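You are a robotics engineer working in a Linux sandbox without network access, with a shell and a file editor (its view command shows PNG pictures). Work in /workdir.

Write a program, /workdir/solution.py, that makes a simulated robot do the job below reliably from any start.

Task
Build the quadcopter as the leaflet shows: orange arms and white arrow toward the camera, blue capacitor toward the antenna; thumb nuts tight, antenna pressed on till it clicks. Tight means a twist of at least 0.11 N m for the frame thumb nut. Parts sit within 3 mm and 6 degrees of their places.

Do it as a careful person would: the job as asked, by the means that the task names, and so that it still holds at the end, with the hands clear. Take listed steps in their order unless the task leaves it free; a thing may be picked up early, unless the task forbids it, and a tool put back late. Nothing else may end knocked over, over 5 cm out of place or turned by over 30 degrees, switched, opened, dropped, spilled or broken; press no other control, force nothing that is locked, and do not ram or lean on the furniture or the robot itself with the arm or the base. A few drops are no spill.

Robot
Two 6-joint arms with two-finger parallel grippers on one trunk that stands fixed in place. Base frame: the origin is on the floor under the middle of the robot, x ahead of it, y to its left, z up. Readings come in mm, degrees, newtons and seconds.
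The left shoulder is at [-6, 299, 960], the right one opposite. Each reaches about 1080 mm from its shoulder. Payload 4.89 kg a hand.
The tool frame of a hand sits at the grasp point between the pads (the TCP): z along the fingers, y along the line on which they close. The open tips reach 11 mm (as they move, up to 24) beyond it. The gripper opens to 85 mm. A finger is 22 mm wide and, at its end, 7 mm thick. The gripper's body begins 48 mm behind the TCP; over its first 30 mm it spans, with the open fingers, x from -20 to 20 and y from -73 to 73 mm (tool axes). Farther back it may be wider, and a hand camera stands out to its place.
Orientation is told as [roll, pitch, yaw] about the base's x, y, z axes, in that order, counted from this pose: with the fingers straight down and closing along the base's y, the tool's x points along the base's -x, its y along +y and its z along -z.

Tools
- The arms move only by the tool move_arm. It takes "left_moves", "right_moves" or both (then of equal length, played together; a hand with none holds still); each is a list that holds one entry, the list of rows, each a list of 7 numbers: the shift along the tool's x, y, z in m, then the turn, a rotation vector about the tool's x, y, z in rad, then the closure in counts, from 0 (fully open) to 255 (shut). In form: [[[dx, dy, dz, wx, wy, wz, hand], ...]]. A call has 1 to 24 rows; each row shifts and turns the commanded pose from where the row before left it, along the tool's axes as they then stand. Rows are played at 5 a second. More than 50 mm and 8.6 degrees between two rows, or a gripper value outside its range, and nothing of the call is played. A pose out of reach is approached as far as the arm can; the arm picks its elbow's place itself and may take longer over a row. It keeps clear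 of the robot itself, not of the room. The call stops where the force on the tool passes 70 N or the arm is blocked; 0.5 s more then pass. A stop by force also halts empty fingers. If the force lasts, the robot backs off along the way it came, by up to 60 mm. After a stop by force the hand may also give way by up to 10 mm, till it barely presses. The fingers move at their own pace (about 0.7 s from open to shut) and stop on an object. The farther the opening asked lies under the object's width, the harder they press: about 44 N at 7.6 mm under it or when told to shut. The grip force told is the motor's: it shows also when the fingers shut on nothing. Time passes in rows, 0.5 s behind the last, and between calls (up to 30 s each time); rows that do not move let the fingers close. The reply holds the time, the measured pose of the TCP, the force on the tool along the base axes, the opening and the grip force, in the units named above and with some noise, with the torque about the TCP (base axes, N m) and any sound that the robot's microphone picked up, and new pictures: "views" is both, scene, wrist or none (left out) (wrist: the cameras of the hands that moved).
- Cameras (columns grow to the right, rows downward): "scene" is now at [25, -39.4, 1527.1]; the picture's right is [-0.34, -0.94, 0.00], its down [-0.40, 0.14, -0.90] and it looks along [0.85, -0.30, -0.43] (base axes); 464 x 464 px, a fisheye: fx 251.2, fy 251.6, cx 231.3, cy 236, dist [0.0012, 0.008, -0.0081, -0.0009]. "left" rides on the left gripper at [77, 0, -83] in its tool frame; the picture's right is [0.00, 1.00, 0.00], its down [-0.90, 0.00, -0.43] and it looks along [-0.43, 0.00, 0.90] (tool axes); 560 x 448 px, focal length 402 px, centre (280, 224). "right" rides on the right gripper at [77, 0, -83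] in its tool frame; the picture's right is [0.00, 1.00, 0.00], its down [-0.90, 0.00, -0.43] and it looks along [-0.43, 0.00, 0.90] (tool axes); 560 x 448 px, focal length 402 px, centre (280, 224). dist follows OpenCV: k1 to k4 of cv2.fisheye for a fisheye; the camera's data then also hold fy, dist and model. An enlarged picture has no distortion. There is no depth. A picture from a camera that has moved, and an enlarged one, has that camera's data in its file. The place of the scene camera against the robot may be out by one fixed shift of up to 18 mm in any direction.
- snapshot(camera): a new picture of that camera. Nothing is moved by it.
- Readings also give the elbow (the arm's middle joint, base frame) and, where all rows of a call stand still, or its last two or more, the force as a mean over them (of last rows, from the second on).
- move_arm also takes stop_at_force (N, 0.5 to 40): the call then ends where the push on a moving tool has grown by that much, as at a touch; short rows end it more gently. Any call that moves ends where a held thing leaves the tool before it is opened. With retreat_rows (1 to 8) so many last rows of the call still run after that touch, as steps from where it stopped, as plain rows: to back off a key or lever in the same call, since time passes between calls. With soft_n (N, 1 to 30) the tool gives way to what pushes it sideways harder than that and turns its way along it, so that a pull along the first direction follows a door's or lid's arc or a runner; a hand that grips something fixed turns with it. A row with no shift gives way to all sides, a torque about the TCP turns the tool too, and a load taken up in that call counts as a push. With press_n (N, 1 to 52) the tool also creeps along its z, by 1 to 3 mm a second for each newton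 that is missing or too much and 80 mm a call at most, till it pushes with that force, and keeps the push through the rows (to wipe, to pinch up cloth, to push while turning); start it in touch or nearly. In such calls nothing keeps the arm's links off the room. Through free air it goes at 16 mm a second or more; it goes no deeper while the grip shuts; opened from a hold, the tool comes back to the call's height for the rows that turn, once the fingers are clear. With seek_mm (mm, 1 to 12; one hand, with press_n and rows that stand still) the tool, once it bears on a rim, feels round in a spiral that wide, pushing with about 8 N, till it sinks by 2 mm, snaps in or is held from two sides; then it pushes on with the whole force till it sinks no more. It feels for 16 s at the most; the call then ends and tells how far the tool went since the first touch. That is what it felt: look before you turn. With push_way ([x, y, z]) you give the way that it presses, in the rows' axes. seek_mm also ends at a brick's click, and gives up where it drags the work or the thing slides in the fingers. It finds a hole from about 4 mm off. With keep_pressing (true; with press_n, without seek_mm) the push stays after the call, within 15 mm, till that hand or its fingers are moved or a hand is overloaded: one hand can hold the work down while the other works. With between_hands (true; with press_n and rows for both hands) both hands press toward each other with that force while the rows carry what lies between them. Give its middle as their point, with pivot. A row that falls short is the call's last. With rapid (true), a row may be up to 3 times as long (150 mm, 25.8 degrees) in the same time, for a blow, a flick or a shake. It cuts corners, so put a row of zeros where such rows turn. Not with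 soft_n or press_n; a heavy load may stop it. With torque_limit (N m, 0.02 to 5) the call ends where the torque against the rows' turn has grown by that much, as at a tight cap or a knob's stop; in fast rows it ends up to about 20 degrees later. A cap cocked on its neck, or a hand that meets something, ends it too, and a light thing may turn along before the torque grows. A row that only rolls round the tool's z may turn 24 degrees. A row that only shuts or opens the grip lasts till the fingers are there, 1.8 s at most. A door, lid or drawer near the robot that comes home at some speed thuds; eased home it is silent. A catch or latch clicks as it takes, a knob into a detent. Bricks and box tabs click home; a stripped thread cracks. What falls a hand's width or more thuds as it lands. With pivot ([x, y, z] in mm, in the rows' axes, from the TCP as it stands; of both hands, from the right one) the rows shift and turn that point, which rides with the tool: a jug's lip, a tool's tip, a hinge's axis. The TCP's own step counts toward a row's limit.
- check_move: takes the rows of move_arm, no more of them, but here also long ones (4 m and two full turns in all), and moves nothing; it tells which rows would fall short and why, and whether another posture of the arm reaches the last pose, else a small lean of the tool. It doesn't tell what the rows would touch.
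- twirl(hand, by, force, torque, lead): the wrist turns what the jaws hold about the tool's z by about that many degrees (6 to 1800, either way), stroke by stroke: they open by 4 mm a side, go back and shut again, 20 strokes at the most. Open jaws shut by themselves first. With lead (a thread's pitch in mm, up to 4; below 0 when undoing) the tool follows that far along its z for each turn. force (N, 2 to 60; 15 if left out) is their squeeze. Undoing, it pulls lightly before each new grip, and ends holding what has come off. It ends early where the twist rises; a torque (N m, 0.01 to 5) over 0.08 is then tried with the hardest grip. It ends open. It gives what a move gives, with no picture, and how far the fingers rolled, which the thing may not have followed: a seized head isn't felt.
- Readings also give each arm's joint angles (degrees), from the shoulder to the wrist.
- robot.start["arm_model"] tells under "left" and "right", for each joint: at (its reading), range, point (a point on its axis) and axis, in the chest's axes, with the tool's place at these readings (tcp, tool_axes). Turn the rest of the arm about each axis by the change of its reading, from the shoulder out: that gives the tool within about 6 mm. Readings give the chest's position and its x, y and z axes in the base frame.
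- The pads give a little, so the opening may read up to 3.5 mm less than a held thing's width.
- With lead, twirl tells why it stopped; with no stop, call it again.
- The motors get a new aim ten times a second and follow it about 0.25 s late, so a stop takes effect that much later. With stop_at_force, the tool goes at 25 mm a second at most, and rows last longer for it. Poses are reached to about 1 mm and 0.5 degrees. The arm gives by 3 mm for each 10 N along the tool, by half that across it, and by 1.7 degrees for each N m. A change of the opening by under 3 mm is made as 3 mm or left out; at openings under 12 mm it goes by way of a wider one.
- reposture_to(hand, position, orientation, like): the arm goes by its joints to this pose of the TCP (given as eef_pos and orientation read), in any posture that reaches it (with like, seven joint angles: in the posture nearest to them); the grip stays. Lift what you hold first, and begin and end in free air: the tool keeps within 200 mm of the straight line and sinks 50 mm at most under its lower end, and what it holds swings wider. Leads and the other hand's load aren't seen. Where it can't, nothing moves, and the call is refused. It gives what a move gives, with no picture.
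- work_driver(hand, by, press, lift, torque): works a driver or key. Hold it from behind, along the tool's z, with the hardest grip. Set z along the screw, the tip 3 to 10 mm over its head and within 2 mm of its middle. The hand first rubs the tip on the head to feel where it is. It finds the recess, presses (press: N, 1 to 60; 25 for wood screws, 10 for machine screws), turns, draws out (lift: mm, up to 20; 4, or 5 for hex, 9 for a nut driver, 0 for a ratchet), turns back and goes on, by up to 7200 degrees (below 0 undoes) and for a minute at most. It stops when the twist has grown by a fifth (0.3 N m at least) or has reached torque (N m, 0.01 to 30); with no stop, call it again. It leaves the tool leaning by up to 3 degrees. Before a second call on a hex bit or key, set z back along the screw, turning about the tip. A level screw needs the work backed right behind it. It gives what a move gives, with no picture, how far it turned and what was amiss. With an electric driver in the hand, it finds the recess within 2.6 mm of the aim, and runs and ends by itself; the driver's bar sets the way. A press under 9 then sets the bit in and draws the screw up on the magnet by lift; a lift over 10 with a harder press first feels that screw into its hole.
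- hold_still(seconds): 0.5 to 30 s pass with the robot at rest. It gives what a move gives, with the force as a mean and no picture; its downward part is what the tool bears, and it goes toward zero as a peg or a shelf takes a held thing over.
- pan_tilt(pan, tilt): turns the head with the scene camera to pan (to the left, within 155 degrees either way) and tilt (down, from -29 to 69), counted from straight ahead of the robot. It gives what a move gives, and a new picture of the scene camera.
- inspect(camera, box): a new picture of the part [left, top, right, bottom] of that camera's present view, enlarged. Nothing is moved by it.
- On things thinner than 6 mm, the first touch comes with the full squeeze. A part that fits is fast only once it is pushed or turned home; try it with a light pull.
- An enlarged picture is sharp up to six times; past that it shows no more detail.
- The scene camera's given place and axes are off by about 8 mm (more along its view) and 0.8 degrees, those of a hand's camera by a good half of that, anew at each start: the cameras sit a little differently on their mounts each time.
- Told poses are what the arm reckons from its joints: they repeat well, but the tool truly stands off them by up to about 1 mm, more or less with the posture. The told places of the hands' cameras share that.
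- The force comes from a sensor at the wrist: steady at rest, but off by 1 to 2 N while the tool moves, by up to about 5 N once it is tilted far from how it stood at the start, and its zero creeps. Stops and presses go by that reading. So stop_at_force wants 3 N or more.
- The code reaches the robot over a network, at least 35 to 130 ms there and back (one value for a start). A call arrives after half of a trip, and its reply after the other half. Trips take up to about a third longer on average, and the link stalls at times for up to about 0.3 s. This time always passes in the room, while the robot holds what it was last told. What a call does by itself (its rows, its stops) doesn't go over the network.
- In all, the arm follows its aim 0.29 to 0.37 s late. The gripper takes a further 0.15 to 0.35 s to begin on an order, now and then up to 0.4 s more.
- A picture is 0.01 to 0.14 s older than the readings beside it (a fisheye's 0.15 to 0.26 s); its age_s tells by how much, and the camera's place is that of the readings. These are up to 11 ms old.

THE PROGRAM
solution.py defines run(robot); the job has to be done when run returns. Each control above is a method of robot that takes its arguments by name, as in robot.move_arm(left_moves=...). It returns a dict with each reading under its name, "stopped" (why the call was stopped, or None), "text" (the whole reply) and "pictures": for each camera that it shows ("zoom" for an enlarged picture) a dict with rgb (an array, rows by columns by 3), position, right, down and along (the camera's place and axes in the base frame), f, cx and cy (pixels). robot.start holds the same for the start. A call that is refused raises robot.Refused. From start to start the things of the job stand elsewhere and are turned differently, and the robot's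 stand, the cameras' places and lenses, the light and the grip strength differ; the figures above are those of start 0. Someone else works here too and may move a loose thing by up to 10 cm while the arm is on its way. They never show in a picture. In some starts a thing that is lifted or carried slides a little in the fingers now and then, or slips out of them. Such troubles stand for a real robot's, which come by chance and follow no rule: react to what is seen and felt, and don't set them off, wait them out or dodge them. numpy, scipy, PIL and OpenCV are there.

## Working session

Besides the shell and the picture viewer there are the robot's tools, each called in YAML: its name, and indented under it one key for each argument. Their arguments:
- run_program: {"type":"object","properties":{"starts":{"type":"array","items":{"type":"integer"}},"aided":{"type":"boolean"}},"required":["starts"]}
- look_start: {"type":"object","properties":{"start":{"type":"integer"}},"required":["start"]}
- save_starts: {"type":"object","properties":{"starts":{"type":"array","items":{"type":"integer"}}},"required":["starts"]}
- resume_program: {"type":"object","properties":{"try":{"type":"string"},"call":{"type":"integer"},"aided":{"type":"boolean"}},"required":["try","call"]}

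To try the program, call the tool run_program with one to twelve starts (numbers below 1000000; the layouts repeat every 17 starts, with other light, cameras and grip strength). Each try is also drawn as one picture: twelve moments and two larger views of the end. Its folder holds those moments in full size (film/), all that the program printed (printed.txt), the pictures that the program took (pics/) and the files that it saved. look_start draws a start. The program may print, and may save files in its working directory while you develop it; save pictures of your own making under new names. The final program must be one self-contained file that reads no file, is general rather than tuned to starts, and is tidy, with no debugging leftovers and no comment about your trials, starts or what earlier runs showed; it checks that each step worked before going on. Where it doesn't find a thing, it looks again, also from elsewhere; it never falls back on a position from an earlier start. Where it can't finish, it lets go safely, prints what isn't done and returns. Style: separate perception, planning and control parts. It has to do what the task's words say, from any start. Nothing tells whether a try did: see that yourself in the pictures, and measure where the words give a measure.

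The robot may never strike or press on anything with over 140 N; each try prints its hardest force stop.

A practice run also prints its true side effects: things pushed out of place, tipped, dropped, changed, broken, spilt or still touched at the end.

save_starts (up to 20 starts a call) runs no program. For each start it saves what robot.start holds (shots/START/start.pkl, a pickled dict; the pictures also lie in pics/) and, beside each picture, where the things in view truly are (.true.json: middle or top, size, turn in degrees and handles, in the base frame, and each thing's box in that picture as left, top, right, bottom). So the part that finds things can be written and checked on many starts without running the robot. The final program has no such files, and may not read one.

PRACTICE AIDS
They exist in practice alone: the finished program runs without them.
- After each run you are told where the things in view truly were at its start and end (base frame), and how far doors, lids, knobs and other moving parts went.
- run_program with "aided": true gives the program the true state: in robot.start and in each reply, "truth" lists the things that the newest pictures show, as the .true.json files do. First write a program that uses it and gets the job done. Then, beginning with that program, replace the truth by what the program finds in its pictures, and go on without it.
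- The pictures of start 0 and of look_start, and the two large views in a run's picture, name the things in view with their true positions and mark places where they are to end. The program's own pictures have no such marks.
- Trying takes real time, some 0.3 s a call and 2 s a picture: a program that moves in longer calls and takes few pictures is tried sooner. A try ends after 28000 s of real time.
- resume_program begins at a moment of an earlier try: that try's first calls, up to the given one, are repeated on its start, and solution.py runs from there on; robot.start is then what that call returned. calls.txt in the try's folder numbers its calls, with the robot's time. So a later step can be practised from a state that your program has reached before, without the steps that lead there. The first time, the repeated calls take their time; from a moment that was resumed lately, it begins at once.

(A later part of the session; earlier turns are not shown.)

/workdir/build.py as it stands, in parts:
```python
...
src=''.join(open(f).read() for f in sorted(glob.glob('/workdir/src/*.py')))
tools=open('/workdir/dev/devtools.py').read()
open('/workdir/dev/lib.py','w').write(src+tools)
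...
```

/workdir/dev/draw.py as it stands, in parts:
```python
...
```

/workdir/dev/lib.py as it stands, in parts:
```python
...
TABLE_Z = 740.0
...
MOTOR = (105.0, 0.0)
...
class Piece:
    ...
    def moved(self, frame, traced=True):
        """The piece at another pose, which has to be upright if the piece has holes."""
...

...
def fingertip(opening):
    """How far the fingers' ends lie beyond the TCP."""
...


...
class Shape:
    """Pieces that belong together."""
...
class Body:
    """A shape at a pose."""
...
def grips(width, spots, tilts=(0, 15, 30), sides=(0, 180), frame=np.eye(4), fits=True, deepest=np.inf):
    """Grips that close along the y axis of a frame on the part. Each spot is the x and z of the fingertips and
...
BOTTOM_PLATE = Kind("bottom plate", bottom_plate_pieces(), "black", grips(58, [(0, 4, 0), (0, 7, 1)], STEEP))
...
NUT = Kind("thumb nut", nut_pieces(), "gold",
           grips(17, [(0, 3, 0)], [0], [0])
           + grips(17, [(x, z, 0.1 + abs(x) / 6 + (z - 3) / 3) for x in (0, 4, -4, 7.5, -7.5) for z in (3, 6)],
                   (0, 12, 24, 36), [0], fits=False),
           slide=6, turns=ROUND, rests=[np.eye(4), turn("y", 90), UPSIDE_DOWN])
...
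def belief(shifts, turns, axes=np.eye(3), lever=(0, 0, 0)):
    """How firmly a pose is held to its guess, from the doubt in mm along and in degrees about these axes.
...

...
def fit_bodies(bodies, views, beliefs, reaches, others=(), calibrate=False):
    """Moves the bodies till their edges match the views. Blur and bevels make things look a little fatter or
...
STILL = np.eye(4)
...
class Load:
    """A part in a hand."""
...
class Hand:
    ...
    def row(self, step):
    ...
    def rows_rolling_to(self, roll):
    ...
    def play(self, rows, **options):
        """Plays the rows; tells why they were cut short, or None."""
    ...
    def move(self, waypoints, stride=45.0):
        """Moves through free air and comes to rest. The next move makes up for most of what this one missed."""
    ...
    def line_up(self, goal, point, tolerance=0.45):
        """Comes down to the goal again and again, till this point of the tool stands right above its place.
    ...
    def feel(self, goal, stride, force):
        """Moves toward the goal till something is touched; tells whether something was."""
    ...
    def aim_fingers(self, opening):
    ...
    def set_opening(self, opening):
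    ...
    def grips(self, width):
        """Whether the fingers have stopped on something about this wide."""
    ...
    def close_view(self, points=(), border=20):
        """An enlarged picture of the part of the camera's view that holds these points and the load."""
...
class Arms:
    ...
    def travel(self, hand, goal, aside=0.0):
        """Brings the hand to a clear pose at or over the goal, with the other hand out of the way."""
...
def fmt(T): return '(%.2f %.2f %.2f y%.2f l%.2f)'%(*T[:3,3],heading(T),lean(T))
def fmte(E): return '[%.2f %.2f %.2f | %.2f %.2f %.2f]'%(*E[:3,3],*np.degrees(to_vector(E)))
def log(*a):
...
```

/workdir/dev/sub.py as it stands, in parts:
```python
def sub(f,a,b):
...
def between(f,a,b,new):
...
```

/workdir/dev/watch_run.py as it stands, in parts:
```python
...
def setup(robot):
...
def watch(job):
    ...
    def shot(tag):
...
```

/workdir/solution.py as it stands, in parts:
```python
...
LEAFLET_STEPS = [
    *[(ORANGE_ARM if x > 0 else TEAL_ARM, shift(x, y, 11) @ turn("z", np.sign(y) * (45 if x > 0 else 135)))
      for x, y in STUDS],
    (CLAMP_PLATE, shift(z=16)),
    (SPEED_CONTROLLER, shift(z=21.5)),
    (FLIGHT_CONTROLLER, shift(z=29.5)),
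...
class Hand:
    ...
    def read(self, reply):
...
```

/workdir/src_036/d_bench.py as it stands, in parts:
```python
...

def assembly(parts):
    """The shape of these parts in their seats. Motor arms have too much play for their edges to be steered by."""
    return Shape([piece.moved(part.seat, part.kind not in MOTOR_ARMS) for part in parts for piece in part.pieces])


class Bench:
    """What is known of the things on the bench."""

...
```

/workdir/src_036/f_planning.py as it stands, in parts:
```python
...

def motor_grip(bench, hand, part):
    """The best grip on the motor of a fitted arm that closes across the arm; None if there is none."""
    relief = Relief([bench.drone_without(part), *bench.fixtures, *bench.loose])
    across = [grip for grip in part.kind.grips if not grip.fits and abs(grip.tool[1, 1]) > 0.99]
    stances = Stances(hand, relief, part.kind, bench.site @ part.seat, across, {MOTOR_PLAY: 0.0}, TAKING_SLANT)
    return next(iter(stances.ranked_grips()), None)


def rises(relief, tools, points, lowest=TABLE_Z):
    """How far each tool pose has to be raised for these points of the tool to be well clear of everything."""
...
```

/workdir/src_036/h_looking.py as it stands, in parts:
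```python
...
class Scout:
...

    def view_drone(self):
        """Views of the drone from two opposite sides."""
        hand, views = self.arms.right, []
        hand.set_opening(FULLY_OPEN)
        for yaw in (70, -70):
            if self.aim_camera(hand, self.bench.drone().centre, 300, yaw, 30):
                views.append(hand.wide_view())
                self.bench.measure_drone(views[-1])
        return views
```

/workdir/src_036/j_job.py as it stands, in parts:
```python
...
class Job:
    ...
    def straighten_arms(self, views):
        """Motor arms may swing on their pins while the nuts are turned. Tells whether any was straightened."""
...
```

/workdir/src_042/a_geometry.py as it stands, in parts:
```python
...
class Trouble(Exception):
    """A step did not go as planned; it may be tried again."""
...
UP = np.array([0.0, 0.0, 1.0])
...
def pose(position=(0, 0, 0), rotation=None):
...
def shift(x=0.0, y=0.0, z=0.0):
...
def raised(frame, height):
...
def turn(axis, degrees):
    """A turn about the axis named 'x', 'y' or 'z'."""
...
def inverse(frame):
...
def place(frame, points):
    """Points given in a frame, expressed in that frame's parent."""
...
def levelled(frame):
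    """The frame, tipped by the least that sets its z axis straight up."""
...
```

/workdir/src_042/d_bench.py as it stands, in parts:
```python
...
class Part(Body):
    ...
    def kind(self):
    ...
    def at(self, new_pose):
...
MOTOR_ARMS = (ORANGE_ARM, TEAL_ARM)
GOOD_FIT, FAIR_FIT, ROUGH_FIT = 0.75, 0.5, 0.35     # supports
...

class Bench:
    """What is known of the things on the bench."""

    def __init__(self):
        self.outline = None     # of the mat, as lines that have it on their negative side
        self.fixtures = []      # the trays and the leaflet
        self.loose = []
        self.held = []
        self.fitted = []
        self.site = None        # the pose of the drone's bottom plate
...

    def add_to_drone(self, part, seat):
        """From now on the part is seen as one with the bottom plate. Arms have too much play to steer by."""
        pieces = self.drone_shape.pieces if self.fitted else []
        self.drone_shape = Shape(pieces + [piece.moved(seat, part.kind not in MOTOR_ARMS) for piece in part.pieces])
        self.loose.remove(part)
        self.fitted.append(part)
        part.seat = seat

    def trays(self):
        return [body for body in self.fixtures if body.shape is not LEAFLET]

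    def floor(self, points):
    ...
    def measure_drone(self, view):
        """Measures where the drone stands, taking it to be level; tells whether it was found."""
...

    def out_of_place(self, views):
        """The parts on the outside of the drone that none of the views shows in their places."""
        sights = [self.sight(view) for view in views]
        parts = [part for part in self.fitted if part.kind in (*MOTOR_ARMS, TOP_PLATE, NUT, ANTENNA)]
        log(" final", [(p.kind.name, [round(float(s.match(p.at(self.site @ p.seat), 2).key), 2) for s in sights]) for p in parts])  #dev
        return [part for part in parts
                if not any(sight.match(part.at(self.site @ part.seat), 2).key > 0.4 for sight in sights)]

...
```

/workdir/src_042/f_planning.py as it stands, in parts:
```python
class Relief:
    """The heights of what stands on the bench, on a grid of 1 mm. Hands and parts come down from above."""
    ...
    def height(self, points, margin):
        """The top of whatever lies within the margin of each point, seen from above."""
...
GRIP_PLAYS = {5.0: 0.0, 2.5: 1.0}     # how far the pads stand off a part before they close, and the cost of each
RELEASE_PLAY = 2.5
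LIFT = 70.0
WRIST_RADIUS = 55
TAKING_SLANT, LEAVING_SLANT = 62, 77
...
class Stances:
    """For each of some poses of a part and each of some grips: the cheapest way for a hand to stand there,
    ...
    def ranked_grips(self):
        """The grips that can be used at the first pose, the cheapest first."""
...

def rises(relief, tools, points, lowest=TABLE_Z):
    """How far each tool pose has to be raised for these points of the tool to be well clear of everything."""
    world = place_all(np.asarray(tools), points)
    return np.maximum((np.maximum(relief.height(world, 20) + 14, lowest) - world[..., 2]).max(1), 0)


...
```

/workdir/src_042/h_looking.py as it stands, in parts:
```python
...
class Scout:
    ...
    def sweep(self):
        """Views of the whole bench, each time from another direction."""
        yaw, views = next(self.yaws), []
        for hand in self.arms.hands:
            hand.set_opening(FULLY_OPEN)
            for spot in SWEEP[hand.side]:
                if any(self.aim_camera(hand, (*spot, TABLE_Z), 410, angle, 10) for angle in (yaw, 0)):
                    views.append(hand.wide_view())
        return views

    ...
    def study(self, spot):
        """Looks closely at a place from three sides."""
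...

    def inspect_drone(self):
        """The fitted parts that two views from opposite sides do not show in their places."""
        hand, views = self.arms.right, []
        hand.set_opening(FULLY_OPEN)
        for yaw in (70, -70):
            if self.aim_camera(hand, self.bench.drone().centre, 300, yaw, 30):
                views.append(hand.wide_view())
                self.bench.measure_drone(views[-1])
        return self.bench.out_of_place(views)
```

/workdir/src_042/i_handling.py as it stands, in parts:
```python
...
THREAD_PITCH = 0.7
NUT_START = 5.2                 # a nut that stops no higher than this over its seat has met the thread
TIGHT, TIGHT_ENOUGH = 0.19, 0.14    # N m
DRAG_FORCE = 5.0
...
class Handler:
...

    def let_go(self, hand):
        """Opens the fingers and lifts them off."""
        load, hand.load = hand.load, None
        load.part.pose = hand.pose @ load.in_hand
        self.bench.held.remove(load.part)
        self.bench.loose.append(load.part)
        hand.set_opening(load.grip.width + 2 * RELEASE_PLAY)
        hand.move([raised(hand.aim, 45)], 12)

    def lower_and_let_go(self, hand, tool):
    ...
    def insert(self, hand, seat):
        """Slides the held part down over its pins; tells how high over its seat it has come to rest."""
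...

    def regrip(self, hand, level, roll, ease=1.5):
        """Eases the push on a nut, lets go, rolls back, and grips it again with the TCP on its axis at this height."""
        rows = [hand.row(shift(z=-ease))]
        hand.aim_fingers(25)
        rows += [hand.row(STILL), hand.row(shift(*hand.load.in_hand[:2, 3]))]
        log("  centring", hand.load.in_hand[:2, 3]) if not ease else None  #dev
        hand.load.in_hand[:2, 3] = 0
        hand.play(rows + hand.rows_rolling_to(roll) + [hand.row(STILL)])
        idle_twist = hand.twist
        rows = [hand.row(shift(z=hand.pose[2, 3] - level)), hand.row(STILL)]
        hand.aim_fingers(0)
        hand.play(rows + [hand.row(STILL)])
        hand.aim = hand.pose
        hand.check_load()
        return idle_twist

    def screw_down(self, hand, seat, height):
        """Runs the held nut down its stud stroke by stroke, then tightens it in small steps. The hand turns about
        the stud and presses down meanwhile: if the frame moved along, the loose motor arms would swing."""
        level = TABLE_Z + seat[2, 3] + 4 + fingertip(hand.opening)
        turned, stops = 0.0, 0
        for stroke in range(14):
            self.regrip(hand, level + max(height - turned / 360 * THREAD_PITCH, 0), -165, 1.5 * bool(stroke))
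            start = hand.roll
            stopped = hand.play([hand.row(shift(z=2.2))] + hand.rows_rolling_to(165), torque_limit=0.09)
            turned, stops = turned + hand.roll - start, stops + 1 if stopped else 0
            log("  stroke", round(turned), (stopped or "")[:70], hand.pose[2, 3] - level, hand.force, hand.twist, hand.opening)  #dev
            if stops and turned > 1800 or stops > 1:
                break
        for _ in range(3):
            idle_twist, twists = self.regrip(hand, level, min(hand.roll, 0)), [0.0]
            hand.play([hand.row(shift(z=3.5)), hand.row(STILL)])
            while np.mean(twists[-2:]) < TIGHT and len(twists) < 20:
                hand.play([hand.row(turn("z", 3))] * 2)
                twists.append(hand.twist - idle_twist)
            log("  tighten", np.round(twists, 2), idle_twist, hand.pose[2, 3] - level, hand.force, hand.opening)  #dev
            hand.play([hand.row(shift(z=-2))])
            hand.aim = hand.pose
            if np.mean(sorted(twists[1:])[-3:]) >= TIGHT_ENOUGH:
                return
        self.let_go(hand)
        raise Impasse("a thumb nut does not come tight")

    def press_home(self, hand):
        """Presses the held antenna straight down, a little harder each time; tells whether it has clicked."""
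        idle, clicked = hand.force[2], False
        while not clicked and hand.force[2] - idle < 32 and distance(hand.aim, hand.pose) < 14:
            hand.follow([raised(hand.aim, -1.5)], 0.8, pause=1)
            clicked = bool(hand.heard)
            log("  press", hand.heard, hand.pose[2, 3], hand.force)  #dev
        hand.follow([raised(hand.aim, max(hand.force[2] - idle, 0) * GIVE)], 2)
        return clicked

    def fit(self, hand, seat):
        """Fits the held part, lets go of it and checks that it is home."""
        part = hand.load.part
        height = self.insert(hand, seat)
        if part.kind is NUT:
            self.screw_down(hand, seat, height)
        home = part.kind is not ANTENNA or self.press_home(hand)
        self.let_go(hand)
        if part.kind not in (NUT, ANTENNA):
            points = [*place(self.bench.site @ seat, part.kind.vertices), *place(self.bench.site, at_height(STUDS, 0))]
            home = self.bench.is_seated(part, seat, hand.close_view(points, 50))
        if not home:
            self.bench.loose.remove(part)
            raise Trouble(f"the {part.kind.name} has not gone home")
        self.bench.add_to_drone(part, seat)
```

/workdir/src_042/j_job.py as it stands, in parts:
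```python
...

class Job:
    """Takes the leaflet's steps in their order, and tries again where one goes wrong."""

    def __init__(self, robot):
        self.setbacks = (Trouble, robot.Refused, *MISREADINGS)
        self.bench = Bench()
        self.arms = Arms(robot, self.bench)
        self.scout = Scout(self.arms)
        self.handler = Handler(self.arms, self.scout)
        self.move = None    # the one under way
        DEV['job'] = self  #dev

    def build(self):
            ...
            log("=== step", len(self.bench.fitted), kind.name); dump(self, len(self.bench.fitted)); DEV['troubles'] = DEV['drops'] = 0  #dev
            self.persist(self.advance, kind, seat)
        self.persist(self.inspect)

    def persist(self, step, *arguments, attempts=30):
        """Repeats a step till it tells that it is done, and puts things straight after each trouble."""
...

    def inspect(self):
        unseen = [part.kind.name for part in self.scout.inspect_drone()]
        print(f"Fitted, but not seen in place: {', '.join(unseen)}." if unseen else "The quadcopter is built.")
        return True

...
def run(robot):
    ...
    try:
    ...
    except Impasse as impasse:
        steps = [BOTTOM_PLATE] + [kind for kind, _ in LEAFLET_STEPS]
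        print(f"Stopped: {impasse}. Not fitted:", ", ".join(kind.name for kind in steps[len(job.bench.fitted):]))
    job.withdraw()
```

```bash
cd /workdir && diff -r src src_042 && python3 - <<'E'
import sys; sys.path.insert(0,'/workdir/dev')
from sub import *
# --- bench
sub('d_bench.py','''class Bench:
    """What is known''','''def assembly(parts):
    """The shape of these parts in their seats. Motor arms have too much play for their edges to be steered by."""
    return Shape([piece.moved(part.seat, part.kind not in MOTOR_ARMS) for part in parts for piece in part.pieces])


class Bench:
    """What is known''')
between('d_bench.py','''    def add_to_drone(self, part, seat):''','''    def trays(self):''','''    def add_to_drone(self, part, seat):
        """From now on the part is seen as one with the bottom plate."""
        self.loose.remove(part)
        self.fitted.append(part)
        part.seat = seat
        self.drone_shape = assembly(self.fitted)

    def drone_without(self, part):
        return Body(assembly(other for other in self.fitted if other is not part), self.site)

''')
sub('d_bench.py','''    def out_of_place(self, views):''','''    def swing(self, part, views):
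        """How far the motor of a fitted arm has swung to the side, as far as the views tell."""
        goal = self.site @ part.seat
        beliefs = [belief((1, 1, 0.15), (0.05, 0.05, 1)), belief((1, 1, 0.3), (0.3, 0.5, 4), goal)]
        drone, arm = fit_bodies([self.drone_without(part), part.at(goal)], views, beliefs, (6, 3, 1.5, 0.8))
        aside = place(inverse(drone.pose @ part.seat) @ arm.pose, (*MOTOR, 0))[1]
        log("swing", part.kind.name, aside, fmte(inverse(drone.pose @ part.seat) @ arm.pose), drone.support, arm.support, fmt(drone.pose))  #dev
        return abs(aside) * (min(drone.support, arm.support) > FAIR_FIT)

    def out_of_place(self, views):''')
# --- planning
sub('f_planning.py','''RELEASE_PLAY = 2.5
''','''RELEASE_PLAY = 2.5
MOTOR_PLAY = 9.0                      # round the motor of a fitted arm, which may have swung to either side
''')
sub('f_planning.py','''def rises(relief, tools''','''def motor_grip(bench, hand, part):
    """The best grip on the motor of a fitted arm that closes across the arm; None if there is none."""
    relief = Relief([bench.drone_without(part), *bench.fixtures, *bench.loose])
    across = [grip for grip in part.kind.grips if not grip.fits and abs(grip.tool[1, 1]) > 0.99]
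    stances = Stances(hand, relief, part.kind, bench.site @ part.seat, across, {MOTOR_PLAY: 0.0}, TAKING_SLANT)
    return next(iter(stances.ranked_grips()), None)


def rises(relief, tools''')
# --- looking
sub('h_looking.py','''    def inspect_drone(self):
        """The fitted parts that two views from opposite sides do not show in their places."""''','''    def view_drone(self):
        """Views of the drone from two opposite sides."""''')
sub('h_looking.py','''        return self.bench.out_of_place(views)''','''        return views''')
# --- handling
sub('i_handling.py','''TIGHT, TIGHT_ENOUGH''','''NUT_OPENING = 25
STROKE, LOOSE_STROKES = 330, 6  # degrees; so many strokes leave a nut half a turn short of its seat
TIGHT, TIGHT_ENOUGH''')
sub('i_handling.py','''        hand.aim_fingers(25)
''','''        hand.aim_fingers(NUT_OPENING)
''')
sub('i_handling.py','''    def regrip(self, hand, level, roll, ease=1.5):
        """Eases the push on a nut, lets go, rolls back, and grips it again with the TCP on its axis at this height."""
        rows = [hand.row(shift(z=-ease))]
''','''    def regrip(self, hand, seat, height, roll, ease=1.5):
        """Eases the push on a nut at this height over its seat, lets go, rolls back, and grips it again with the
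        TCP on its axis."""
        level = TABLE_Z + seat[2, 3] + height + 4 + fingertip(hand.load.grip.width)
        rows = [hand.row(shift(z=-ease))]
''')
between('i_handling.py','''    def screw_down(self, hand, seat, height):''','''    def press_home(self, hand):''','''    def run_down(self, hand, seat, height, strokes):
        """Turns a nut down from this height over its seat, by so many strokes or till it stops. The hand presses
        down meanwhile, so that the drone does not turn along."""
        for stroke in range(strokes):
            self.regrip(hand, seat, max(height - stroke * STROKE / 360 * THREAD_PITCH, 0), -STROKE / 2,
                        1.5 * bool(stroke))
            stopped = hand.play([hand.row(shift(z=2.2))] + hand.rows_rolling_to(STROKE / 2), torque_limit=0.09)
            log("  stroke", stroke, hand.roll, (stopped or "")[:70], hand.pose[2, 3], hand.force, hand.twist, hand.opening)  #dev
            if stopped:
                return

    def twist_tight(self, hand, seat):
        """Turns a nut on its seat in small steps; tells whether it has come tight."""
        idle_twist, twists = self.regrip(hand, seat, 0, min(hand.roll, 0)), [0.0]
        hand.play([hand.row(shift(z=3.5)), hand.row(STILL)])
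        while np.mean(twists[-2:]) < TIGHT and len(twists) < 20:
            hand.play([hand.row(turn("z", 3))] * 2)
            twists.append(hand.twist - idle_twist)
        log("  tighten", np.round(twists, 2), idle_twist, hand.pose[2, 3], hand.force, hand.opening)  #dev
        hand.play([hand.row(shift(z=-2))])
        hand.aim = hand.pose
        return np.mean(sorted(twists[1:])[-3:]) >= TIGHT_ENOUGH

    def tighten(self, hand, nut):
        """Comes back to a nut that has been run down, and tightens it."""
        bench, grip = self.bench, NUT.grips[0]

        def tool_at(level):
            return raised(levelled(bench.site) @ nut.seat @ grip.tool, level)

        hand.set_opening(NUT_OPENING)
        for level, aside in ((40, 65), (25, 0)):
            self.arms.travel(hand, tool_at(level), aside)
            if not bench.measure_drone(hand.close_view(place(bench.site, BOTTOM_PLATE.vertices))):
                self.scout.study(bench.drone().centre)
                raise Trouble("the drone is not where it was")
        if hand.feel(tool_at(3), 3, 4):
            raise Trouble("the fingers met something beside the thumb nut")
        hand.line_up(tool_at(1.5), fingertip(grip.width) * UP)
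        hand.load = Load(nut, grip, inverse(grip.tool))
        try:
            self.run_down(hand, nut.seat, 0, LOOSE_STROKES)
            if not any(self.twist_tight(hand, nut.seat) for _ in range(3)):
                raise Trouble("a thumb nut has not come tight")
        finally:
            hand.load = None
            self.open_and_lift(hand, NUT_OPENING)

    def straighten(self, hand, part, grip):
        """Closes the fingers on a fitted arm's motor where that should stand, which swings the arm into line."""
        tool, opening = levelled(self.bench.site) @ part.seat @ grip.tool, grip.width + 2 * MOTOR_PLAY
        self.arms.travel(hand, raised(tool, 55))
        hand.set_opening(opening)
        if not hand.feel(tool, 5, 4):
            hand.set_opening(0)
            log("straighten", part.kind.name, fmte(inverse(tool) @ hand.pose), hand.opening, hand.force, hand.twist)  #dev
        self.open_and_lift(hand, opening)

''')
sub('i_handling.py','''    def let_go(self, hand):
        """Opens the fingers and lifts them off."""
''','''    def open_and_lift(self, hand, opening):
        hand.set_opening(opening)
        hand.move([raised(hand.aim, 45)], 12)

    def let_go(self, hand):
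''')
sub('i_handling.py','''        hand.set_opening(load.grip.width + 2 * RELEASE_PLAY)
        hand.move([raised(hand.aim, 45)], 12)
''','''        self.open_and_lift(hand, load.grip.width + 2 * RELEASE_PLAY)
''')
sub('i_handling.py','''            self.screw_down(hand, seat, height)''','''            self.run_down(hand, seat, height, LOOSE_STROKES)''')
# --- job
sub('j_job.py','''

class Job:''','''MOST_SWING = 1.8                                    # of a motor; the middle of its arm is then half as far off


class Job:''')
sub('j_job.py','''            self.persist(self.advance, kind, seat)
''','''            self.persist(self.advance, kind, seat)
            if kind is NUT:
                self.persist(self.tighten, self.bench.fitted[-1], attempts=5)
''')
sub('j_job.py','''    def inspect(self):
        unseen = [part.kind.name for part in self.scout.inspect_drone()]
''','''    def straighten_arms(self):
        """Swings crooked motor arms into line, till a look finds no more of them."""
        bench, hand = self.bench, self.arms.right
        for _ in range(3):
            views = self.scout.view_drone()
            arms = [part for part in bench.fitted if part.kind in MOTOR_ARMS and bench.swing(part, views) > MOST_SWING]
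            holds = [(part, grip) for part in arms if (grip := motor_grip(bench, hand, part))]
            if not holds:
                return
            for part, grip in holds:
                self.handler.straighten(hand, part, grip)

    def tighten(self, nut):
        """The motor arms swing on their pins as the drone is handled, and the first tight nut clamps them."""
        if sum(part.kind is NUT for part in self.bench.fitted) == 1:
            self.straighten_arms()
        self.handler.tighten(self.arms.right, nut)
        return True

    def inspect(self):
        unseen = [part.kind.name for part in self.bench.out_of_place(self.scout.view_drone())]
''')
E
python3 build.py && python3 -c "
import sys; sys.path.insert(0,'dev'); import lib
print([ (g.fits,g.cost) for g in lib.NUT.grips[:3]], lib.NUT.grips[0].tool)"; awk 'length>120 && !/#dev$/' src/*.py; grep -n "def levelled" -A4 src/a_geometry.py; sed -n 1,16p src/j_job.py
```

```text
[(True, 0.0), (False, 0.4), (False, 0.4)] [[-1.    0.    0.    0.  ]
 [ 0.    1.    0.    0.  ]
 [ 0.    0.   -1.   27.52]
 [ 0.    0.    0.    1.  ]]
126:def levelled(frame):
127-    """The frame, tipped by the least that sets its z axis straight up."""
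128-    return pose(frame[:3, 3], aligning(frame[:3, 2], UP) @ frame[:3, :3])


# ======================================================================================================
# The job
# ======================================================================================================

MISREADINGS = (ValueError, IndexError, cv2.error)   # what a picture that makes no sense does to the sums
MOST_SWING = 1.8                                    # of a motor; the middle of its arm is then half as far off


class Job:
    """Takes the leaflet's steps in their order, and tries again where one goes wrong."""

    def __init__(self, robot):
        self.setbacks = (Trouble, robot.Refused, *MISREADINGS)
        self.bench = Bench()
```

```bash
cd /workdir && python3 - <<'E'
import sys; sys.path.insert(0,'/workdir/dev')
from sub import *
sub('i_handling.py','''            if stopped:
                return

    def twist_tight''','''            if stopped:
                break
        hand.aim = hand.pose

    def twist_tight''')
sub('j_job.py','''        self.move = None    # the one under way
''','''        self.steps = list(LEAFLET_STEPS)    # those still to be done
        self.move = None                    # the one under way
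''')
sub('j_job.py','''                self.persist(self.tighten, self.bench.fitted[-1], attempts=5)
''','''                self.persist(self.tighten, self.bench.fitted[-1], attempts=5)
            self.steps.pop(0)
''')
sub('j_job.py','''        steps = [BOTTOM_PLATE] + [kind for kind, _ in LEAFLET_STEPS]
        print(f"Stopped: {impasse}. Not fitted:", ", ".join(kind.name for kind in steps[len(job.bench.fitted):]))
''','''        print(f"Stopped: {impasse}. Not done:", ", ".join(kind.name for kind, _ in job.steps) or "the last look")
''')
E
cat > dev/w2.py <<'E'
def run(robot):
    job=setup(robot); shot=watch(job); b=job.bench; R=job.arms.right
    for i,(kind,seat) in enumerate(LEAFLET_STEPS[13:]):
        job.persist(job.advance,kind,seat); shot('fitted')
        if kind is NUT:
            job.persist(job.tighten,b.fitted[-1],attempts=5); shot('tight')
        if i==0:
            del R.play
    views=job.scout.view_drone()
    for p in b.fitted:
        if p.kind in MOTOR_ARMS: b.swing(p,views)
    job.inspect()
E
sed -i 's/^    F=open/    F=open/' dev/watch_run.py; python3 build.py dev dev/mid_310.py dev/watch_run.py dev/w2.py && python3 -c "
import ast;ast.parse(open('solution.py').read())" && python3 -m pyflakes solution.py 2>/dev/null | head
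```

```text
(no output)
```

resume_program:
  try: "034_start310"
  call: 516

```text
start 310: the program crashed; ended at 1884 s after 428 calls; force stops 1, the hardest at 79 N; side effects: none; picture: runs/045_start310/film.png
truly, at the start (base frame, mm): bottom plate middle [853.0, -244.0, 767.0], turned 109.0 degrees; orange motor arm middle [743.0, -3.0, 769.0], turned -90.0 degrees; standoff middle [758.0, -485.0, 758.0], turned -61.0 degrees; orange motor arm middle [843.0, -3.0, 769.0], turned -90.0 degrees; teal motor arm middle [793.0, -3.0, 769.0], turned -90.0 degrees; standoff middle [728.0, -655.0, 758.0], turned 111.0 degrees; teal motor arm middle [893.0, -3.0, 769.0], turned -90.0 degrees; standoff middle [692.0, -534.0, 754.0], turned -69.0 degrees; clamp plate middle [838.0, -718.0, 767.0], turned 43.0 degrees; speed controller board middle [838.0, -490.0, 749.0], turned -89.0 degrees; flight controller board middle [896.0, -495.0, 748.0], turned -89.0 degrees; nose camera middle [991.0, 106.0, 753.0], turned -109.0 degrees; top plate middle [822.0, -691.0, 755.0], turned 1.0 degrees; frame thumb nut middle [719.0, -474.0, 750.0], turned 112.0 degrees; frame thumb nut middle [745.0, -526.0, 750.0], turned -89.0 degrees; frame thumb nut middle [687.0, -676.0, 746.0], turned -26.0 degrees
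truly, at the end (base frame, mm): orange motor arm middle [740.0, -232.0, 765.0], turned 133.0 degrees; orange motor arm middle [851.0, -237.0, 765.0], turned 43.0 degrees; tail antenna middle [800.0, 115.0, 780.0], turned -100.0 degrees; arm tray middle [811.0, 35.0, 747.0], turned -90.0 degrees; quadcopter leaflet middle [1109.0, -271.0, 873.0], turned -97.0 degrees
ht arm did not get there (stopped in row 3 (right hand): the force on the tool passed its limit at 79 N (the readings are from after the stop) (hand on the other arm); the commanded pose is now the measured one).
Trying again: the right arm did not get there (out of reach).
Trying again: the right arm did not get there (out of reach).
Trying again: the right arm did not get there (out of reach).
Trying again: the right arm did not get there (out of reach).
Trying again: the right arm did not get there (out of reach).
Traceback (most recent call last):
  File "solution.py", line 2788, in persist
    self.recover()
    ~~~~~~~~~~~~^^
  File "solution.py", line 2810, in recover
    self.scout.look_for(self.move.part.kind, spot)
    ~~~~~~~~~~~~~~~~~~~^^^^^^^^^^^^^^^^^^^^^^^^^^^
  File "solution.py", line 2429, in look_for
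    self.study(spot)
    ~~~~~~~~~~^^^^^^
  File "solution.py", line 2422, in study
    if self.aim_camera(hand, (*spot[:2], TABLE_Z + 15), 260, yaw, 20)]
       ~~~~~~~~~~~~~~~^^^^^^^^^^^^^^^^^^^^^^^^^^^^^^^^^^^^^^^^^^^^^^^
  File "solution.py", line 2372, in aim_camera
    self.arms.travel(hand, tool)
    ~~~~~~~~~~~~~~~~^^^^^^^^^^^^
  File "solution.py", line 2350, in travel
    self.cross(hand, vantage(hand.kinematics, relief, goal, hand.skin(), aside), relief)
    ~~~~~~~~~~^^^^^^^^^^^^^^^^^^^^^^^^^^^^^^^^^^^^^^^^^^^^^^^^^^^^^^^^^^^^^^^^^^^^^^^^^^
  File "solution.py", line 2339, in cross
    hand.move(crossing(hand.kinematics, relief, hand.aim, goal, hand.skin(), lowest), stride)
    ~~~~~~~~~^^^^^^^^^^^^^^^^^^^^^^^^^^^^^^^^^^^^^^^^^^^^^^^^^^^^^^^^^^^^^^^^^^^^^^^^^^^^^^^^
  File "solution.py", line 2246, in move
    raise Trouble(f"the {self.side} arm did not get there ({stopped or 'out of reach'})")
<run_path>.Trouble: the right arm did not get there (out of reach)

During handling of the above exception, another exception occurred:

Traceback (most recent call last):
  File "solution.py", line 3020, in run
    job.persist(job.advance,kind,seat); shot('fitted')
    ~~~~~~~~~~~^^^^^^^^^^^^^^^^^^^^^^^
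  File "solution.py", line 2796, in persist
    if DEV['troubles'] > DEV.get('limit', 6): raise Impasse("dev limit")  #dev
                                              ^^^^^^^^^^^^^^^^^^^^^^^^^^
<run_path>.Impasse: dev limit
```

```bash
cd /workdir && cp dev/final_042.py solution.py; grep -E "stroke|tighten|insert|swing|straighten|TROUBLE|plan | drone |lined" runs/045_start310/log.txt | cut -c1-190 | head -120
```

```text
#6 plan thumb nut right 0.00 (743.78 -526.46 744.21 y-4.97 l0.00) True (768.40 -269.20 789.00 y-0.00 l0.00) grip 17 [0.00 0.00 -27.52 | 0.00 0.00 0.00] 5.00
#19  drone (789.69 -300.97 740.13 y90.14 l0.05) 0.77 866.93
#25  hover drone [-0.16 0.32 0.12 | 0.01 0.01 -0.06] 0.88 569.51 part [0.03 0.04 -0.01 | -0.01 0.00 0.01] 0.99 51.98
#27    lined up 0 [-0.15 -0.15]
#33  insert thumb nut 0 True at 3.25 [-0.34 0.13 3.24 | 0.06 0.05 0.11] [0.  0.5 2. ]
#39   stroke 0 164.90  819.80 [0.  3.  3.8] 0.00 17.20
#45   stroke 1 165.40  819.10 [-0.5  0.7  3.6] 0.01 18.10
#51   stroke 2 165.40  818.50 [-0.5  0.6  3.7] 0.01 18.10
#57   stroke 3 165.30  817.50 [-0.8  0.4  3.6] 0.02 16.80
#63   stroke 4 165.10  817.10 [-0.2 -0.6  3.7] 0.01 18.10
#69   stroke 5 164.90  817.00 [-1.4 -0.1  2.9] 0.02 18.10
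#77  drone (789.15 -301.34 739.96 y89.35 l0.04) 0.80 531.00
#79  drone (789.73 -302.03 740.01 y89.16 l0.04) 0.93 636.00
#79 swing orange motor arm 0.82 [-0.12 0.08 -0.32 | 0.08 0.04 0.41] 0.87 0.73 (789.51 -301.71 740.39 y89.13 l0.11)
#79 swing orange motor arm 4.44 [-0.20 -0.14 -0.14 | 0.03 -0.32 2.50] 0.87 0.75 (789.51 -301.70 740.39 y89.12 l0.11)
#79 swing teal motor arm 3.16 [0.06 -0.41 -0.47 | -0.04 -0.41 1.95] 0.87 0.68 (789.51 -301.71 740.39 y89.13 l0.11)
#79 swing teal motor arm 0.29 [-0.28 -0.32 0.20 | -0.05 -0.88 0.33] 0.87 0.64 (789.51 -301.71 740.39 y89.13 l0.11)
#85 straighten orange motor arm [-0.17 -0.64 -0.93 | 0.10 -0.20 -0.04] 27.30 [-0.2  0.5  4. ] 0.00
#95 straighten teal motor arm [0.39 -0.22 -0.53 | 0.10 0.10 -0.24] 27.30 [0.  0.3 1.9] -0.02
#103  drone (789.13 -301.16 739.97 y89.38 l0.04) 0.80 525.00
#105  drone (789.61 -301.92 740.00 y89.01 l0.03) 0.91 630.00
#105 swing orange motor arm 0.80 [-0.24 0.07 -0.27 | 0.07 0.15 0.40] 0.86 0.74 (789.45 -301.62 740.38 y89.06 l0.12)
#105 swing orange motor arm -0.70 [-0.22 -0.59 -0.17 | 0.03 -0.43 -0.06] 0.86 0.73 (789.45 -301.62 740.38 y89.06 l0.12)
#105 swing teal motor arm 0.09 [-0.50 -0.81 -0.38 | -0.07 -0.36 0.49] 0.86 0.76 (789.45 -301.62 740.38 y89.06 l0.12)
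#105 swing teal motor arm 0.46 [-0.30 -0.23 0.12 | -0.07 -0.86 0.38] 0.86 0.67 (789.45 -301.62 740.38 y89.06 l0.12)
#108  drone (789.65 -301.46 740.05 y89.16 l0.07) 0.71 897.79
#110  drone (789.59 -301.49 740.20 y89.11 l0.11) 0.77 896.03
#114    lined up 0 [0.31 0.03]
#120   stroke 0 36.10 stopped in row 11 (right hand): the torque grew by the amount asked; t 817.00 [0.1 0.5 1.2] -0.09 16.80
#136   tighten [0.   0.11 0.14 0.14 0.18 0.21] 0.01 817.50 [-2.4 -0.7  9.3] 18.10
#142 plan thumb nut right 0.01 (743.60 -568.06 744.03 y0.65 l0.00) True (810.02 -333.75 789.27 y-0.89 l0.11) grip 17 [0.00 0.00 -27.52 | 0.00 0.00 0.00] 5.00
#155  drone (790.45 -300.91 740.25 y87.66 l0.09) 0.89 917.21
#159  hover drone [0.06 0.41 0.03 | -0.01 0.01 0.06] 0.97 232.08 part [0.09 0.14 0.01 | 0.04 0.00 -0.00] 0.97 44.55
#162    lined up 2 [ 0.27 -0.2 ]
#165  insert thumb nut 0 True at 3.90 [-0.24 -0.06 3.83 | -0.09 0.02 -0.28] [-0.1 -0.2  1.9]
#168   stroke 0 165.10  820.93 [3.4 0.7 4.4] 0.01 18.10
#171   stroke 1 164.60  820.33 [0.1 1.3 4. ] 0.01 16.80
#174   stroke 2 165.00  819.63 [-0.1  1.5  4.8] 0.01 18.10
#177   stroke 3 165.00  819.43 [-1.  -0.2  4.5] 0.03 18.50
#180   stroke 4 165.10  818.03 [-0.4 -0.1  4. ] 0.02 17.20
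#183   stroke 5 164.60  817.73 [0.5 1.7 5. ] 0.02 18.10
#190  drone (790.23 -300.88 740.36 y87.15 l0.06) 0.87 910.04
#192  drone (789.92 -301.01 739.96 y87.17 l0.03) 0.86 930.16
#194    lined up 0 [ 0.2  -0.27]
#197   stroke 0 20.10 stopped in row 11 (right hand): the torque grew by the amount asked; t 816.67 [0.2 0.2 1.6] -0.10 17.20
#206   tighten [ 0.    0.06 -0.04  0.02  0.13  0.17  0.21] 0.00 816.77 [ 1.5 -0.8  6.4] 17.20
#210 plan thumb nut right 0.49 (686.06 -676.42 742.49 y0.75 l4.21) True (812.49 -270.06 788.94 y-2.83 l0.03) grip 17 [0.00 0.00 -27.52 | 0.00 0.00 0.00] 5.00
#225  drone (790.44 -301.21 739.90 y86.94 l0.03) 0.88 758.66
#229  hover drone [0.42 0.42 -0.06 | 0.00 0.02 0.10] 0.94 231.08 part [0.15 0.04 0.08 | 0.03 0.00 0.01] 0.97 50.85
#230    lined up 0 [ 0.08 -0.08]
#231  insert thumb nut 0 True at 4.12 [-0.04 0.48 4.11 | -0.13 0.14 0.19] [-0.2  0.2  1.4]
#234   stroke 0 164.80  821.17 [-0.6  2.1  4.6] 0.04 18.50
#237   stroke 1 165.20  820.07 [-0.6  0.1  3.4] 0.04 18.10
#240   stroke 2 164.80  819.77 [-2.   0.4  4.7] 0.03 17.20
#243   stroke 3 165.00  818.77 [-0.4  0.5  3.3] 0.03 18.10
#246   stroke 4 164.90  818.07 [-0.4  0.4  4.6] 0.02 18.50
#249   stroke 5 165.00  818.07 [-1.   0.6  4.8] 0.02 17.20
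#256  drone (791.06 -300.65 739.94 y86.75 l0.05) 0.82 790.82
#258  drone (790.80 -300.73 740.31 y86.85 l0.06) 0.89 996.29
#260    lined up 0 [0.33 0.09]
#263   stroke 0 41.80 stopped in row 11 (right hand): the torque grew by the amount asked; t 817.20 [-1.   0.4  1.3] -0.06 17.20
#271   tighten [0.   0.13 0.12 0.15 0.19 0.2 ] 0.00 817.60 [-2.  -0.1  6.8] 17.20
#275 plan thumb nut right 4.88 (722.81 -469.76 744.01 y-0.99 l0.01) False (830.00 -500.00 744.02 y-15.00 l0.00) grip 17 [-5.10 0.00 -31.23 | 0.00 12.00 0.00] 5.00
#285 TROUBLE the right arm did not get there (stopped in row 5 (right hand): the held thing left the tool; the commanded pose is now the measured one) 
#294 plan thumb nut right 5.05 (722.86 -470.61 744.09 y-0.49 l0.01) False (830.00 -500.00 744.02 y-15.00 l0.00) grip 17 [-9.10 0.00 -31.23 | 0.00 12.00 0.00] 5.00
#312 plan thumb nut right 0.01 (830.70 -500.14 744.13 y-14.96 l0.08) True (768.02 -331.51 789.30 y-3.15 l0.06) grip 17 [0.00 0.00 -27.52 | 0.00 0.00 0.00] 5.00
#325  drone (791.60 -300.49 740.13 y86.71 l0.09) 0.79 960.09
#329  hover drone [-0.10 -0.19 -0.06 | -0.14 -0.01 0.10] 0.78 533.14 part [0.04 -0.04 -0.00 | 0.01 0.00 0.01] 0.99 49.91
#332    lined up 2 [-0.27  0.11]
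#335  insert thumb nut 0 True at 3.91 [-0.16 -0.03 3.98 | 0.09 0.16 -0.08] [0.4 0.4 1.7]
#338   stroke 0 164.80  820.80 [2.5 1.1 4.7] 0.02 18.10
#341   stroke 1 164.90  819.90 [0.4 0.  3.7] 0.01 17.20
#344   stroke 2 164.40  820.00 [-1.2  0.2  5.5] 0.03 18.50
#347   stroke 3 165.20  818.30 [-0.7  0.7  3.9] 0.01 18.10
#350   stroke 4 164.70  817.90 [-1.2  0.3  4.9] 0.03 16.80
#353   stroke 5 164.60  817.50 [-1.   0.5  5.2] 0.03 18.10
#360  drone (791.57 -301.26 740.26 y86.95 l0.04) 0.82 1055.02
#362  drone (791.28 -301.04 740.23 y86.88 l0.09) 0.79 1047.99
#364    lined up 0 [0.22 0.14]
#367   stroke 0 30.00 stopped in row 12 (right hand): the torque grew by the amount asked; t 817.73 [0.5 0.3 1.1] -0.10 17.20
#372   tighten [0.   0.19 0.24] -0.01 817.63 [-2.4  0.1  9.5] 18.50
#376 plan antenna left 3.01 (853.97 126.14 743.92 y-5.83 l0.03) False (755.00 -20.00 744.00 y-30.00 l0.00) grip 17.60 [0.00 0.00 -77.51 | 0.00 0.00 0.00] 5.00
#380 plan antenna right 1.53 (799.50 114.30 743.95 y-2.82 l0.08) True (786.81 -382.90 755.31 y-18.12 l0.09) grip 17.60 [-6.34 0.00 -78.23 | 0.00 15.00 0.00] 5.00
#387 TROUBLE the right arm did not get there (stopped in row 3 (right hand): the force on the tool passed its limit at 79 N (the readings are from after the stop) (hand on the other arm); th
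#399 plan antenna right 1.56 (799.50 114.30 743.95 y-92.82 l0.08) True (786.81 -382.90 755.31 y-3.12 l0.09) grip 17.60 [6.34 0.00 -78.23 | 0.00 -15.00 0.00] 5.00
#402 TROUBLE the right arm did not get there (out of reach) 
#412 plan antenna right 1.64 (799.50 114.30 743.95 y27.18 l0.08) True (786.81 -382.90 755.31 y-18.12 l0.09) grip 17.60 [-6.34 0.00 -78.23 | 0.00 15.00 0.00] 5.00
#416 TROUBLE the right arm did not get there (out of reach) 
#420 TROUBLE the right arm did not get there (out of reach) 
#424 TROUBLE the right arm did not get there (out of reach) 
#428 TROUBLE the right arm did not get there (out of reach) 
```

```bash
cd /workdir && python3 dev/t64.py 045_start310 | cut -c1-130
```

```text
  6   0.0   0.0  0.00 |  0.3  0.3  0.3  0.2 | begin
 22   0.1   0.1  0.18 |  0.1  0.2 -0.5 -0.1 | 6 rows roll 1 w 18 z 828.3 F [-0.4 -0.2  1.4] T 0.01 
 24   0.1  -0.0  0.16 |  0.1  0.3 -0.4 -0.0 | 3 rows roll 1 w 18 z 825.3 F [-0.3  0.2  1.3] T 0.00 
 27   0.1   0.1  0.16 |  0.1  0.3 -0.3 -0.1 | 4 rows roll 1 w 18 z 823.7 F [-0.3 -0.1  1.2] T 0.00 
 29  -0.5   0.2  0.80 | -0.8 -0.7 -0.7 -0.5 | 5 rows roll 1 w 18 z 819.8 F [-0.2  0.6  1.3] T 0.01 
 31  -0.5   0.2  0.80 | -0.8 -0.7 -0.7 -0.5 | 1 rows roll 1 w 18 z 819.8 F [-0.8  0.8  3.8] T 0.02 
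 33  -0.6   0.4  0.80 | -0.8 -0.7 -0.8 -0.5 | 8 rows roll 1 w 18 z 819.8 F [0.  0.5 2. ] T 0.02 STOP
 35  -0.5   0.2  0.81 | -0.9 -0.6 -0.8 -0.6 | 12 rows roll -165 w 25 z 819.7 F [-0.3  0.2  1. ] T 0.00 
 37  -0.6   0.3  0.77 | -0.8 -0.6 -0.7 -0.5 | 3 rows roll -165 w 18 z 820.4 F [-0.4  0.2  1.1] T -0.02 
 39  -0.0   0.3 -0.33 |  0.3  0.8  0.1  0.4 | 16 rows roll 165 w 17 z 819.8 F [0.  3.  3.8] T 0.00 
 41  -0.3   0.2 -0.19 |  0.0  0.8  0.4  0.2 | 19 rows roll -165 w 25 z 820.0 F [-0.3  0.2  0.9] T -0.02 
 43  -0.4  -0.3 -0.00 | -0.4  0.7  0.2 -0.2 | 3 rows roll -165 w 18 z 820.1 F [0.  0.7 1.1] T -0.01 
 45  -0.2  -0.3 -0.40 | -0.1  1.2  0.6  0.0 | 16 rows roll 165 w 18 z 819.1 F [-0.5  0.7  3.6] T 0.01 
 47  -0.2  -0.3 -0.44 | -0.1  1.3  0.9  0.1 | 19 rows roll -166 w 25 z 819.2 F [-0.2  0.2  1.1] T 0.01 
 49  -0.2  -0.2 -0.47 | -0.0  1.3  0.8  0.1 | 3 rows roll -166 w 18 z 819.2 F [-0.5  0.2  1.3] T 0.00 
 51  -0.3  -0.3 -0.43 | -0.1  1.1  1.0  0.1 | 16 rows roll 165 w 18 z 818.5 F [-0.5  0.6  3.7] T 0.01 
 53  -0.3  -0.3 -0.39 | -0.2  1.2  1.0  0.0 | 19 rows roll -166 w 25 z 819.1 F [-0.2  0.3  0.7] T 0.00 
 55  -0.2  -0.3 -0.41 | -0.2  1.2  0.9 -0.0 | 3 rows roll -165 w 17 z 818.3 F [-0.1  0.3  1.1] T 0.00 
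 57  -0.2  -0.5 -0.49 | -0.2  1.3  1.1  0.1 | 16 rows roll 165 w 17 z 817.5 F [-0.8  0.4  3.6] T 0.02 
 59  -0.2  -0.4 -0.45 | -0.3  1.3  1.0  0.0 | 19 rows roll -165 w 25 z 817.9 F [-0.2  0.3  0.9] T 0.01 
 61  -0.3  -0.3 -0.50 | -0.2  1.4  0.8  0.1 | 3 rows roll -165 w 18 z 817.9 F [-0.5  0.1  1. ] T 0.02 
 63  -0.2  -0.5 -0.56 | -0.1  1.5  0.8  0.2 | 16 rows roll 165 w 18 z 817.1 F [-0.2 -0.6  3.7] T 0.01 
 65  -0.1  -0.3 -0.55 | -0.1  1.4  1.0  0.1 | 19 rows roll -165 w 25 z 817.6 F [-0.5  0.   1. ] T -0.03 
 67  -0.2  -0.3 -0.61 | -0.0  1.5  1.1  0.3 | 3 rows roll -165 w 18 z 817.5 F [0.  0.1 1. ] T 0.00 
 69  -0.1  -0.2 -0.76 |  0.4  1.6  1.4  0.4 | 16 rows roll 165 w 18 z 817.0 F [-1.4 -0.1  2.9] T 0.02 
 71  -0.1  -0.0 -0.79 |  0.4  1.7  1.0  0.4 | 1 rows roll 165 w 22 z 815.5 F [-0.4 -0.3  1.4] T 0.00 
 73  -0.0  -0.1 -0.79 |  0.4  1.7  1.1  0.4 | fitted
 83  -0.1  -0.2 -0.86 |  0.5  1.9  1.3  0.4 | 12 rows roll -38 w 46 z 786.5 F [-0.5  0.3  1.2] T 0.00 
 85  -0.1  -0.4 -0.88 |  0.3 -0.7  1.8  0.4 | 1 rows roll -38 w 27 z 786.8 F [-0.2  0.5  4. ] T 0.00 
 87  -0.2  -0.2 -0.88 |  0.5 -0.6  1.9  0.4 | 1 rows roll -38 w 46 z 786.3 F [-0.3  0.1  0.9] T 0.02 
 89  -0.1  -0.2 -0.88 |  0.4 -0.9  1.8  0.4 | 6 rows roll -38 w 46 z 831.2 F [-0.5 -0.1  0.6] T -0.01 
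 93  -0.2  -0.2 -0.89 |  0.5 -0.9  1.6  0.5 | 12 rows roll 37 w 46 z 786.4 F [-0.2  0.3  1.4] T 0.02 
 95  -0.2  -0.2 -0.95 |  0.6 -0.8  0.1  0.6 | 1 rows roll 37 w 27 z 786.4 F [0.  0.3 1.9] T -0.02 
 97  -0.2  -0.2 -0.96 |  0.6 -0.8 -0.0  0.6 | 1 rows roll 37 w 46 z 786.4 F [-0.2  0.2  1.6] T 0.02 
 99  -0.2  -0.2 -0.94 |  0.6 -0.8 -0.1  0.5 | 6 rows roll 37 w 46 z 831.4 F [-0.8 -0.1  0.9] T -0.03 
101  -0.2  -0.1 -0.95 |  0.6 -0.8 -0.1  0.6 | 1 rows roll 37 w 85 z 831.3 F [-0.7  0.   0.8] T -0.03 
112  -0.1  -0.3 -0.82 |  0.5 -0.9 -0.5  0.5 | 8 rows roll 2 w 25 z 820.7 F [-0.4 -0.1  1.5] T 0.02 
114  -0.1  -0.2 -0.79 |  0.5 -1.0 -0.7  0.5 | 4 rows roll 2 w 25 z 818.9 F [-0.3  0.   1.6] T 0.00 
116  -0.2  -0.3 -0.80 |  0.4 -0.9 -0.6  0.4 | 12 rows roll -165 w 25 z 818.9 F [-0.5  0.   1.3] T 0.00 
118  -0.1  -0.5 -0.74 |  0.3 -1.0 -0.5  0.3 | 3 rows roll -165 w 17 z 817.3 F [-0.2  0.7  1.5] T 0.02 
120   0.7  -0.2 -1.93 |  0.6  0.2  0.8  0.9 | 16 rows roll 36 w 17 z 817.0 F [0.1 0.5 1.2] T -0.09 STOP
122   0.7  -0.1 -2.07 |  0.6  0.5  0.8  1.0 | 6 rows roll -1 w 25 z 818.5 F [-0.4  0.   0.9] T 0.01 
124   0.7   0.2 -2.12 |  0.5  0.5  0.8  1.0 | 3 rows roll -1 w 18 z 817.5 F [-0.2 -0.9  1.4] T 0.02 
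126   0.7   0.3 -2.15 |  0.6  0.5  0.8  1.1 | 2 rows roll -1 w 18 z 817.5 F [-2.6 -0.8  9.5] T 0.03 
128   0.8   0.3 -2.16 |  0.6  0.5  0.7  1.0 | 2 rows roll 5 w 18 z 817.5 F [-2.5 -0.8  9.2] T 0.12 
130   0.8   0.3 -2.27 |  0.7  0.6  1.1  1.2 | 2 rows roll 11 w 18 z 817.5 F [-2.5 -0.8  9.2] T 0.15 
132   0.9   0.2 -2.20 |  0.6  0.6  1.0  1.0 | 2 rows roll 17 w 18 z 817.5 F [-2.6 -0.9  9.2] T 0.15 
134   0.9   0.3 -2.24 |  0.7  0.6  0.8  1.1 | 2 rows roll 23 w 18 z 817.5 F [-2.6 -0.9  9.1] T 0.19 
136   0.9   0.3 -2.30 |  0.7  0.6  0.8  1.2 | 2 rows roll 29 w 18 z 817.5 F [-2.4 -0.7  9.3] T 0.22 
138   0.9   0.3 -2.26 |  0.6  0.7  0.8  1.1 | 1 rows roll 29 w 18 z 817.5 F [-1.6 -0.7  5.4] T 0.10 
140   0.8   0.4 -2.33 |  0.7  0.7  0.4  1.1 | 1 rows roll 29 w 25 z 817.5 F [-0.4  0.1  0.9] T 0.01 
142   0.8   0.4 -2.32 |  0.7  0.7  0.9  1.1 | tight
186   0.5   0.4 -3.02 |  1.0  0.8  1.0  1.3 | fitted
210   0.6   0.3 -3.14 |  1.0  0.9  1.1  1.4 | tight
252   1.3   0.7 -3.32 |  1.0  1.0  1.3  1.5 | fitted
275   2.2   0.9 -3.45 |  1.0  1.1  1.2  1.4 | tight
356   2.0   0.4 -3.36 |  1.1  1.1  1.1  1.5 | fitted
376   2.4   0.4 -3.34 |  1.2  1.1  1.0  1.5 | tight
```

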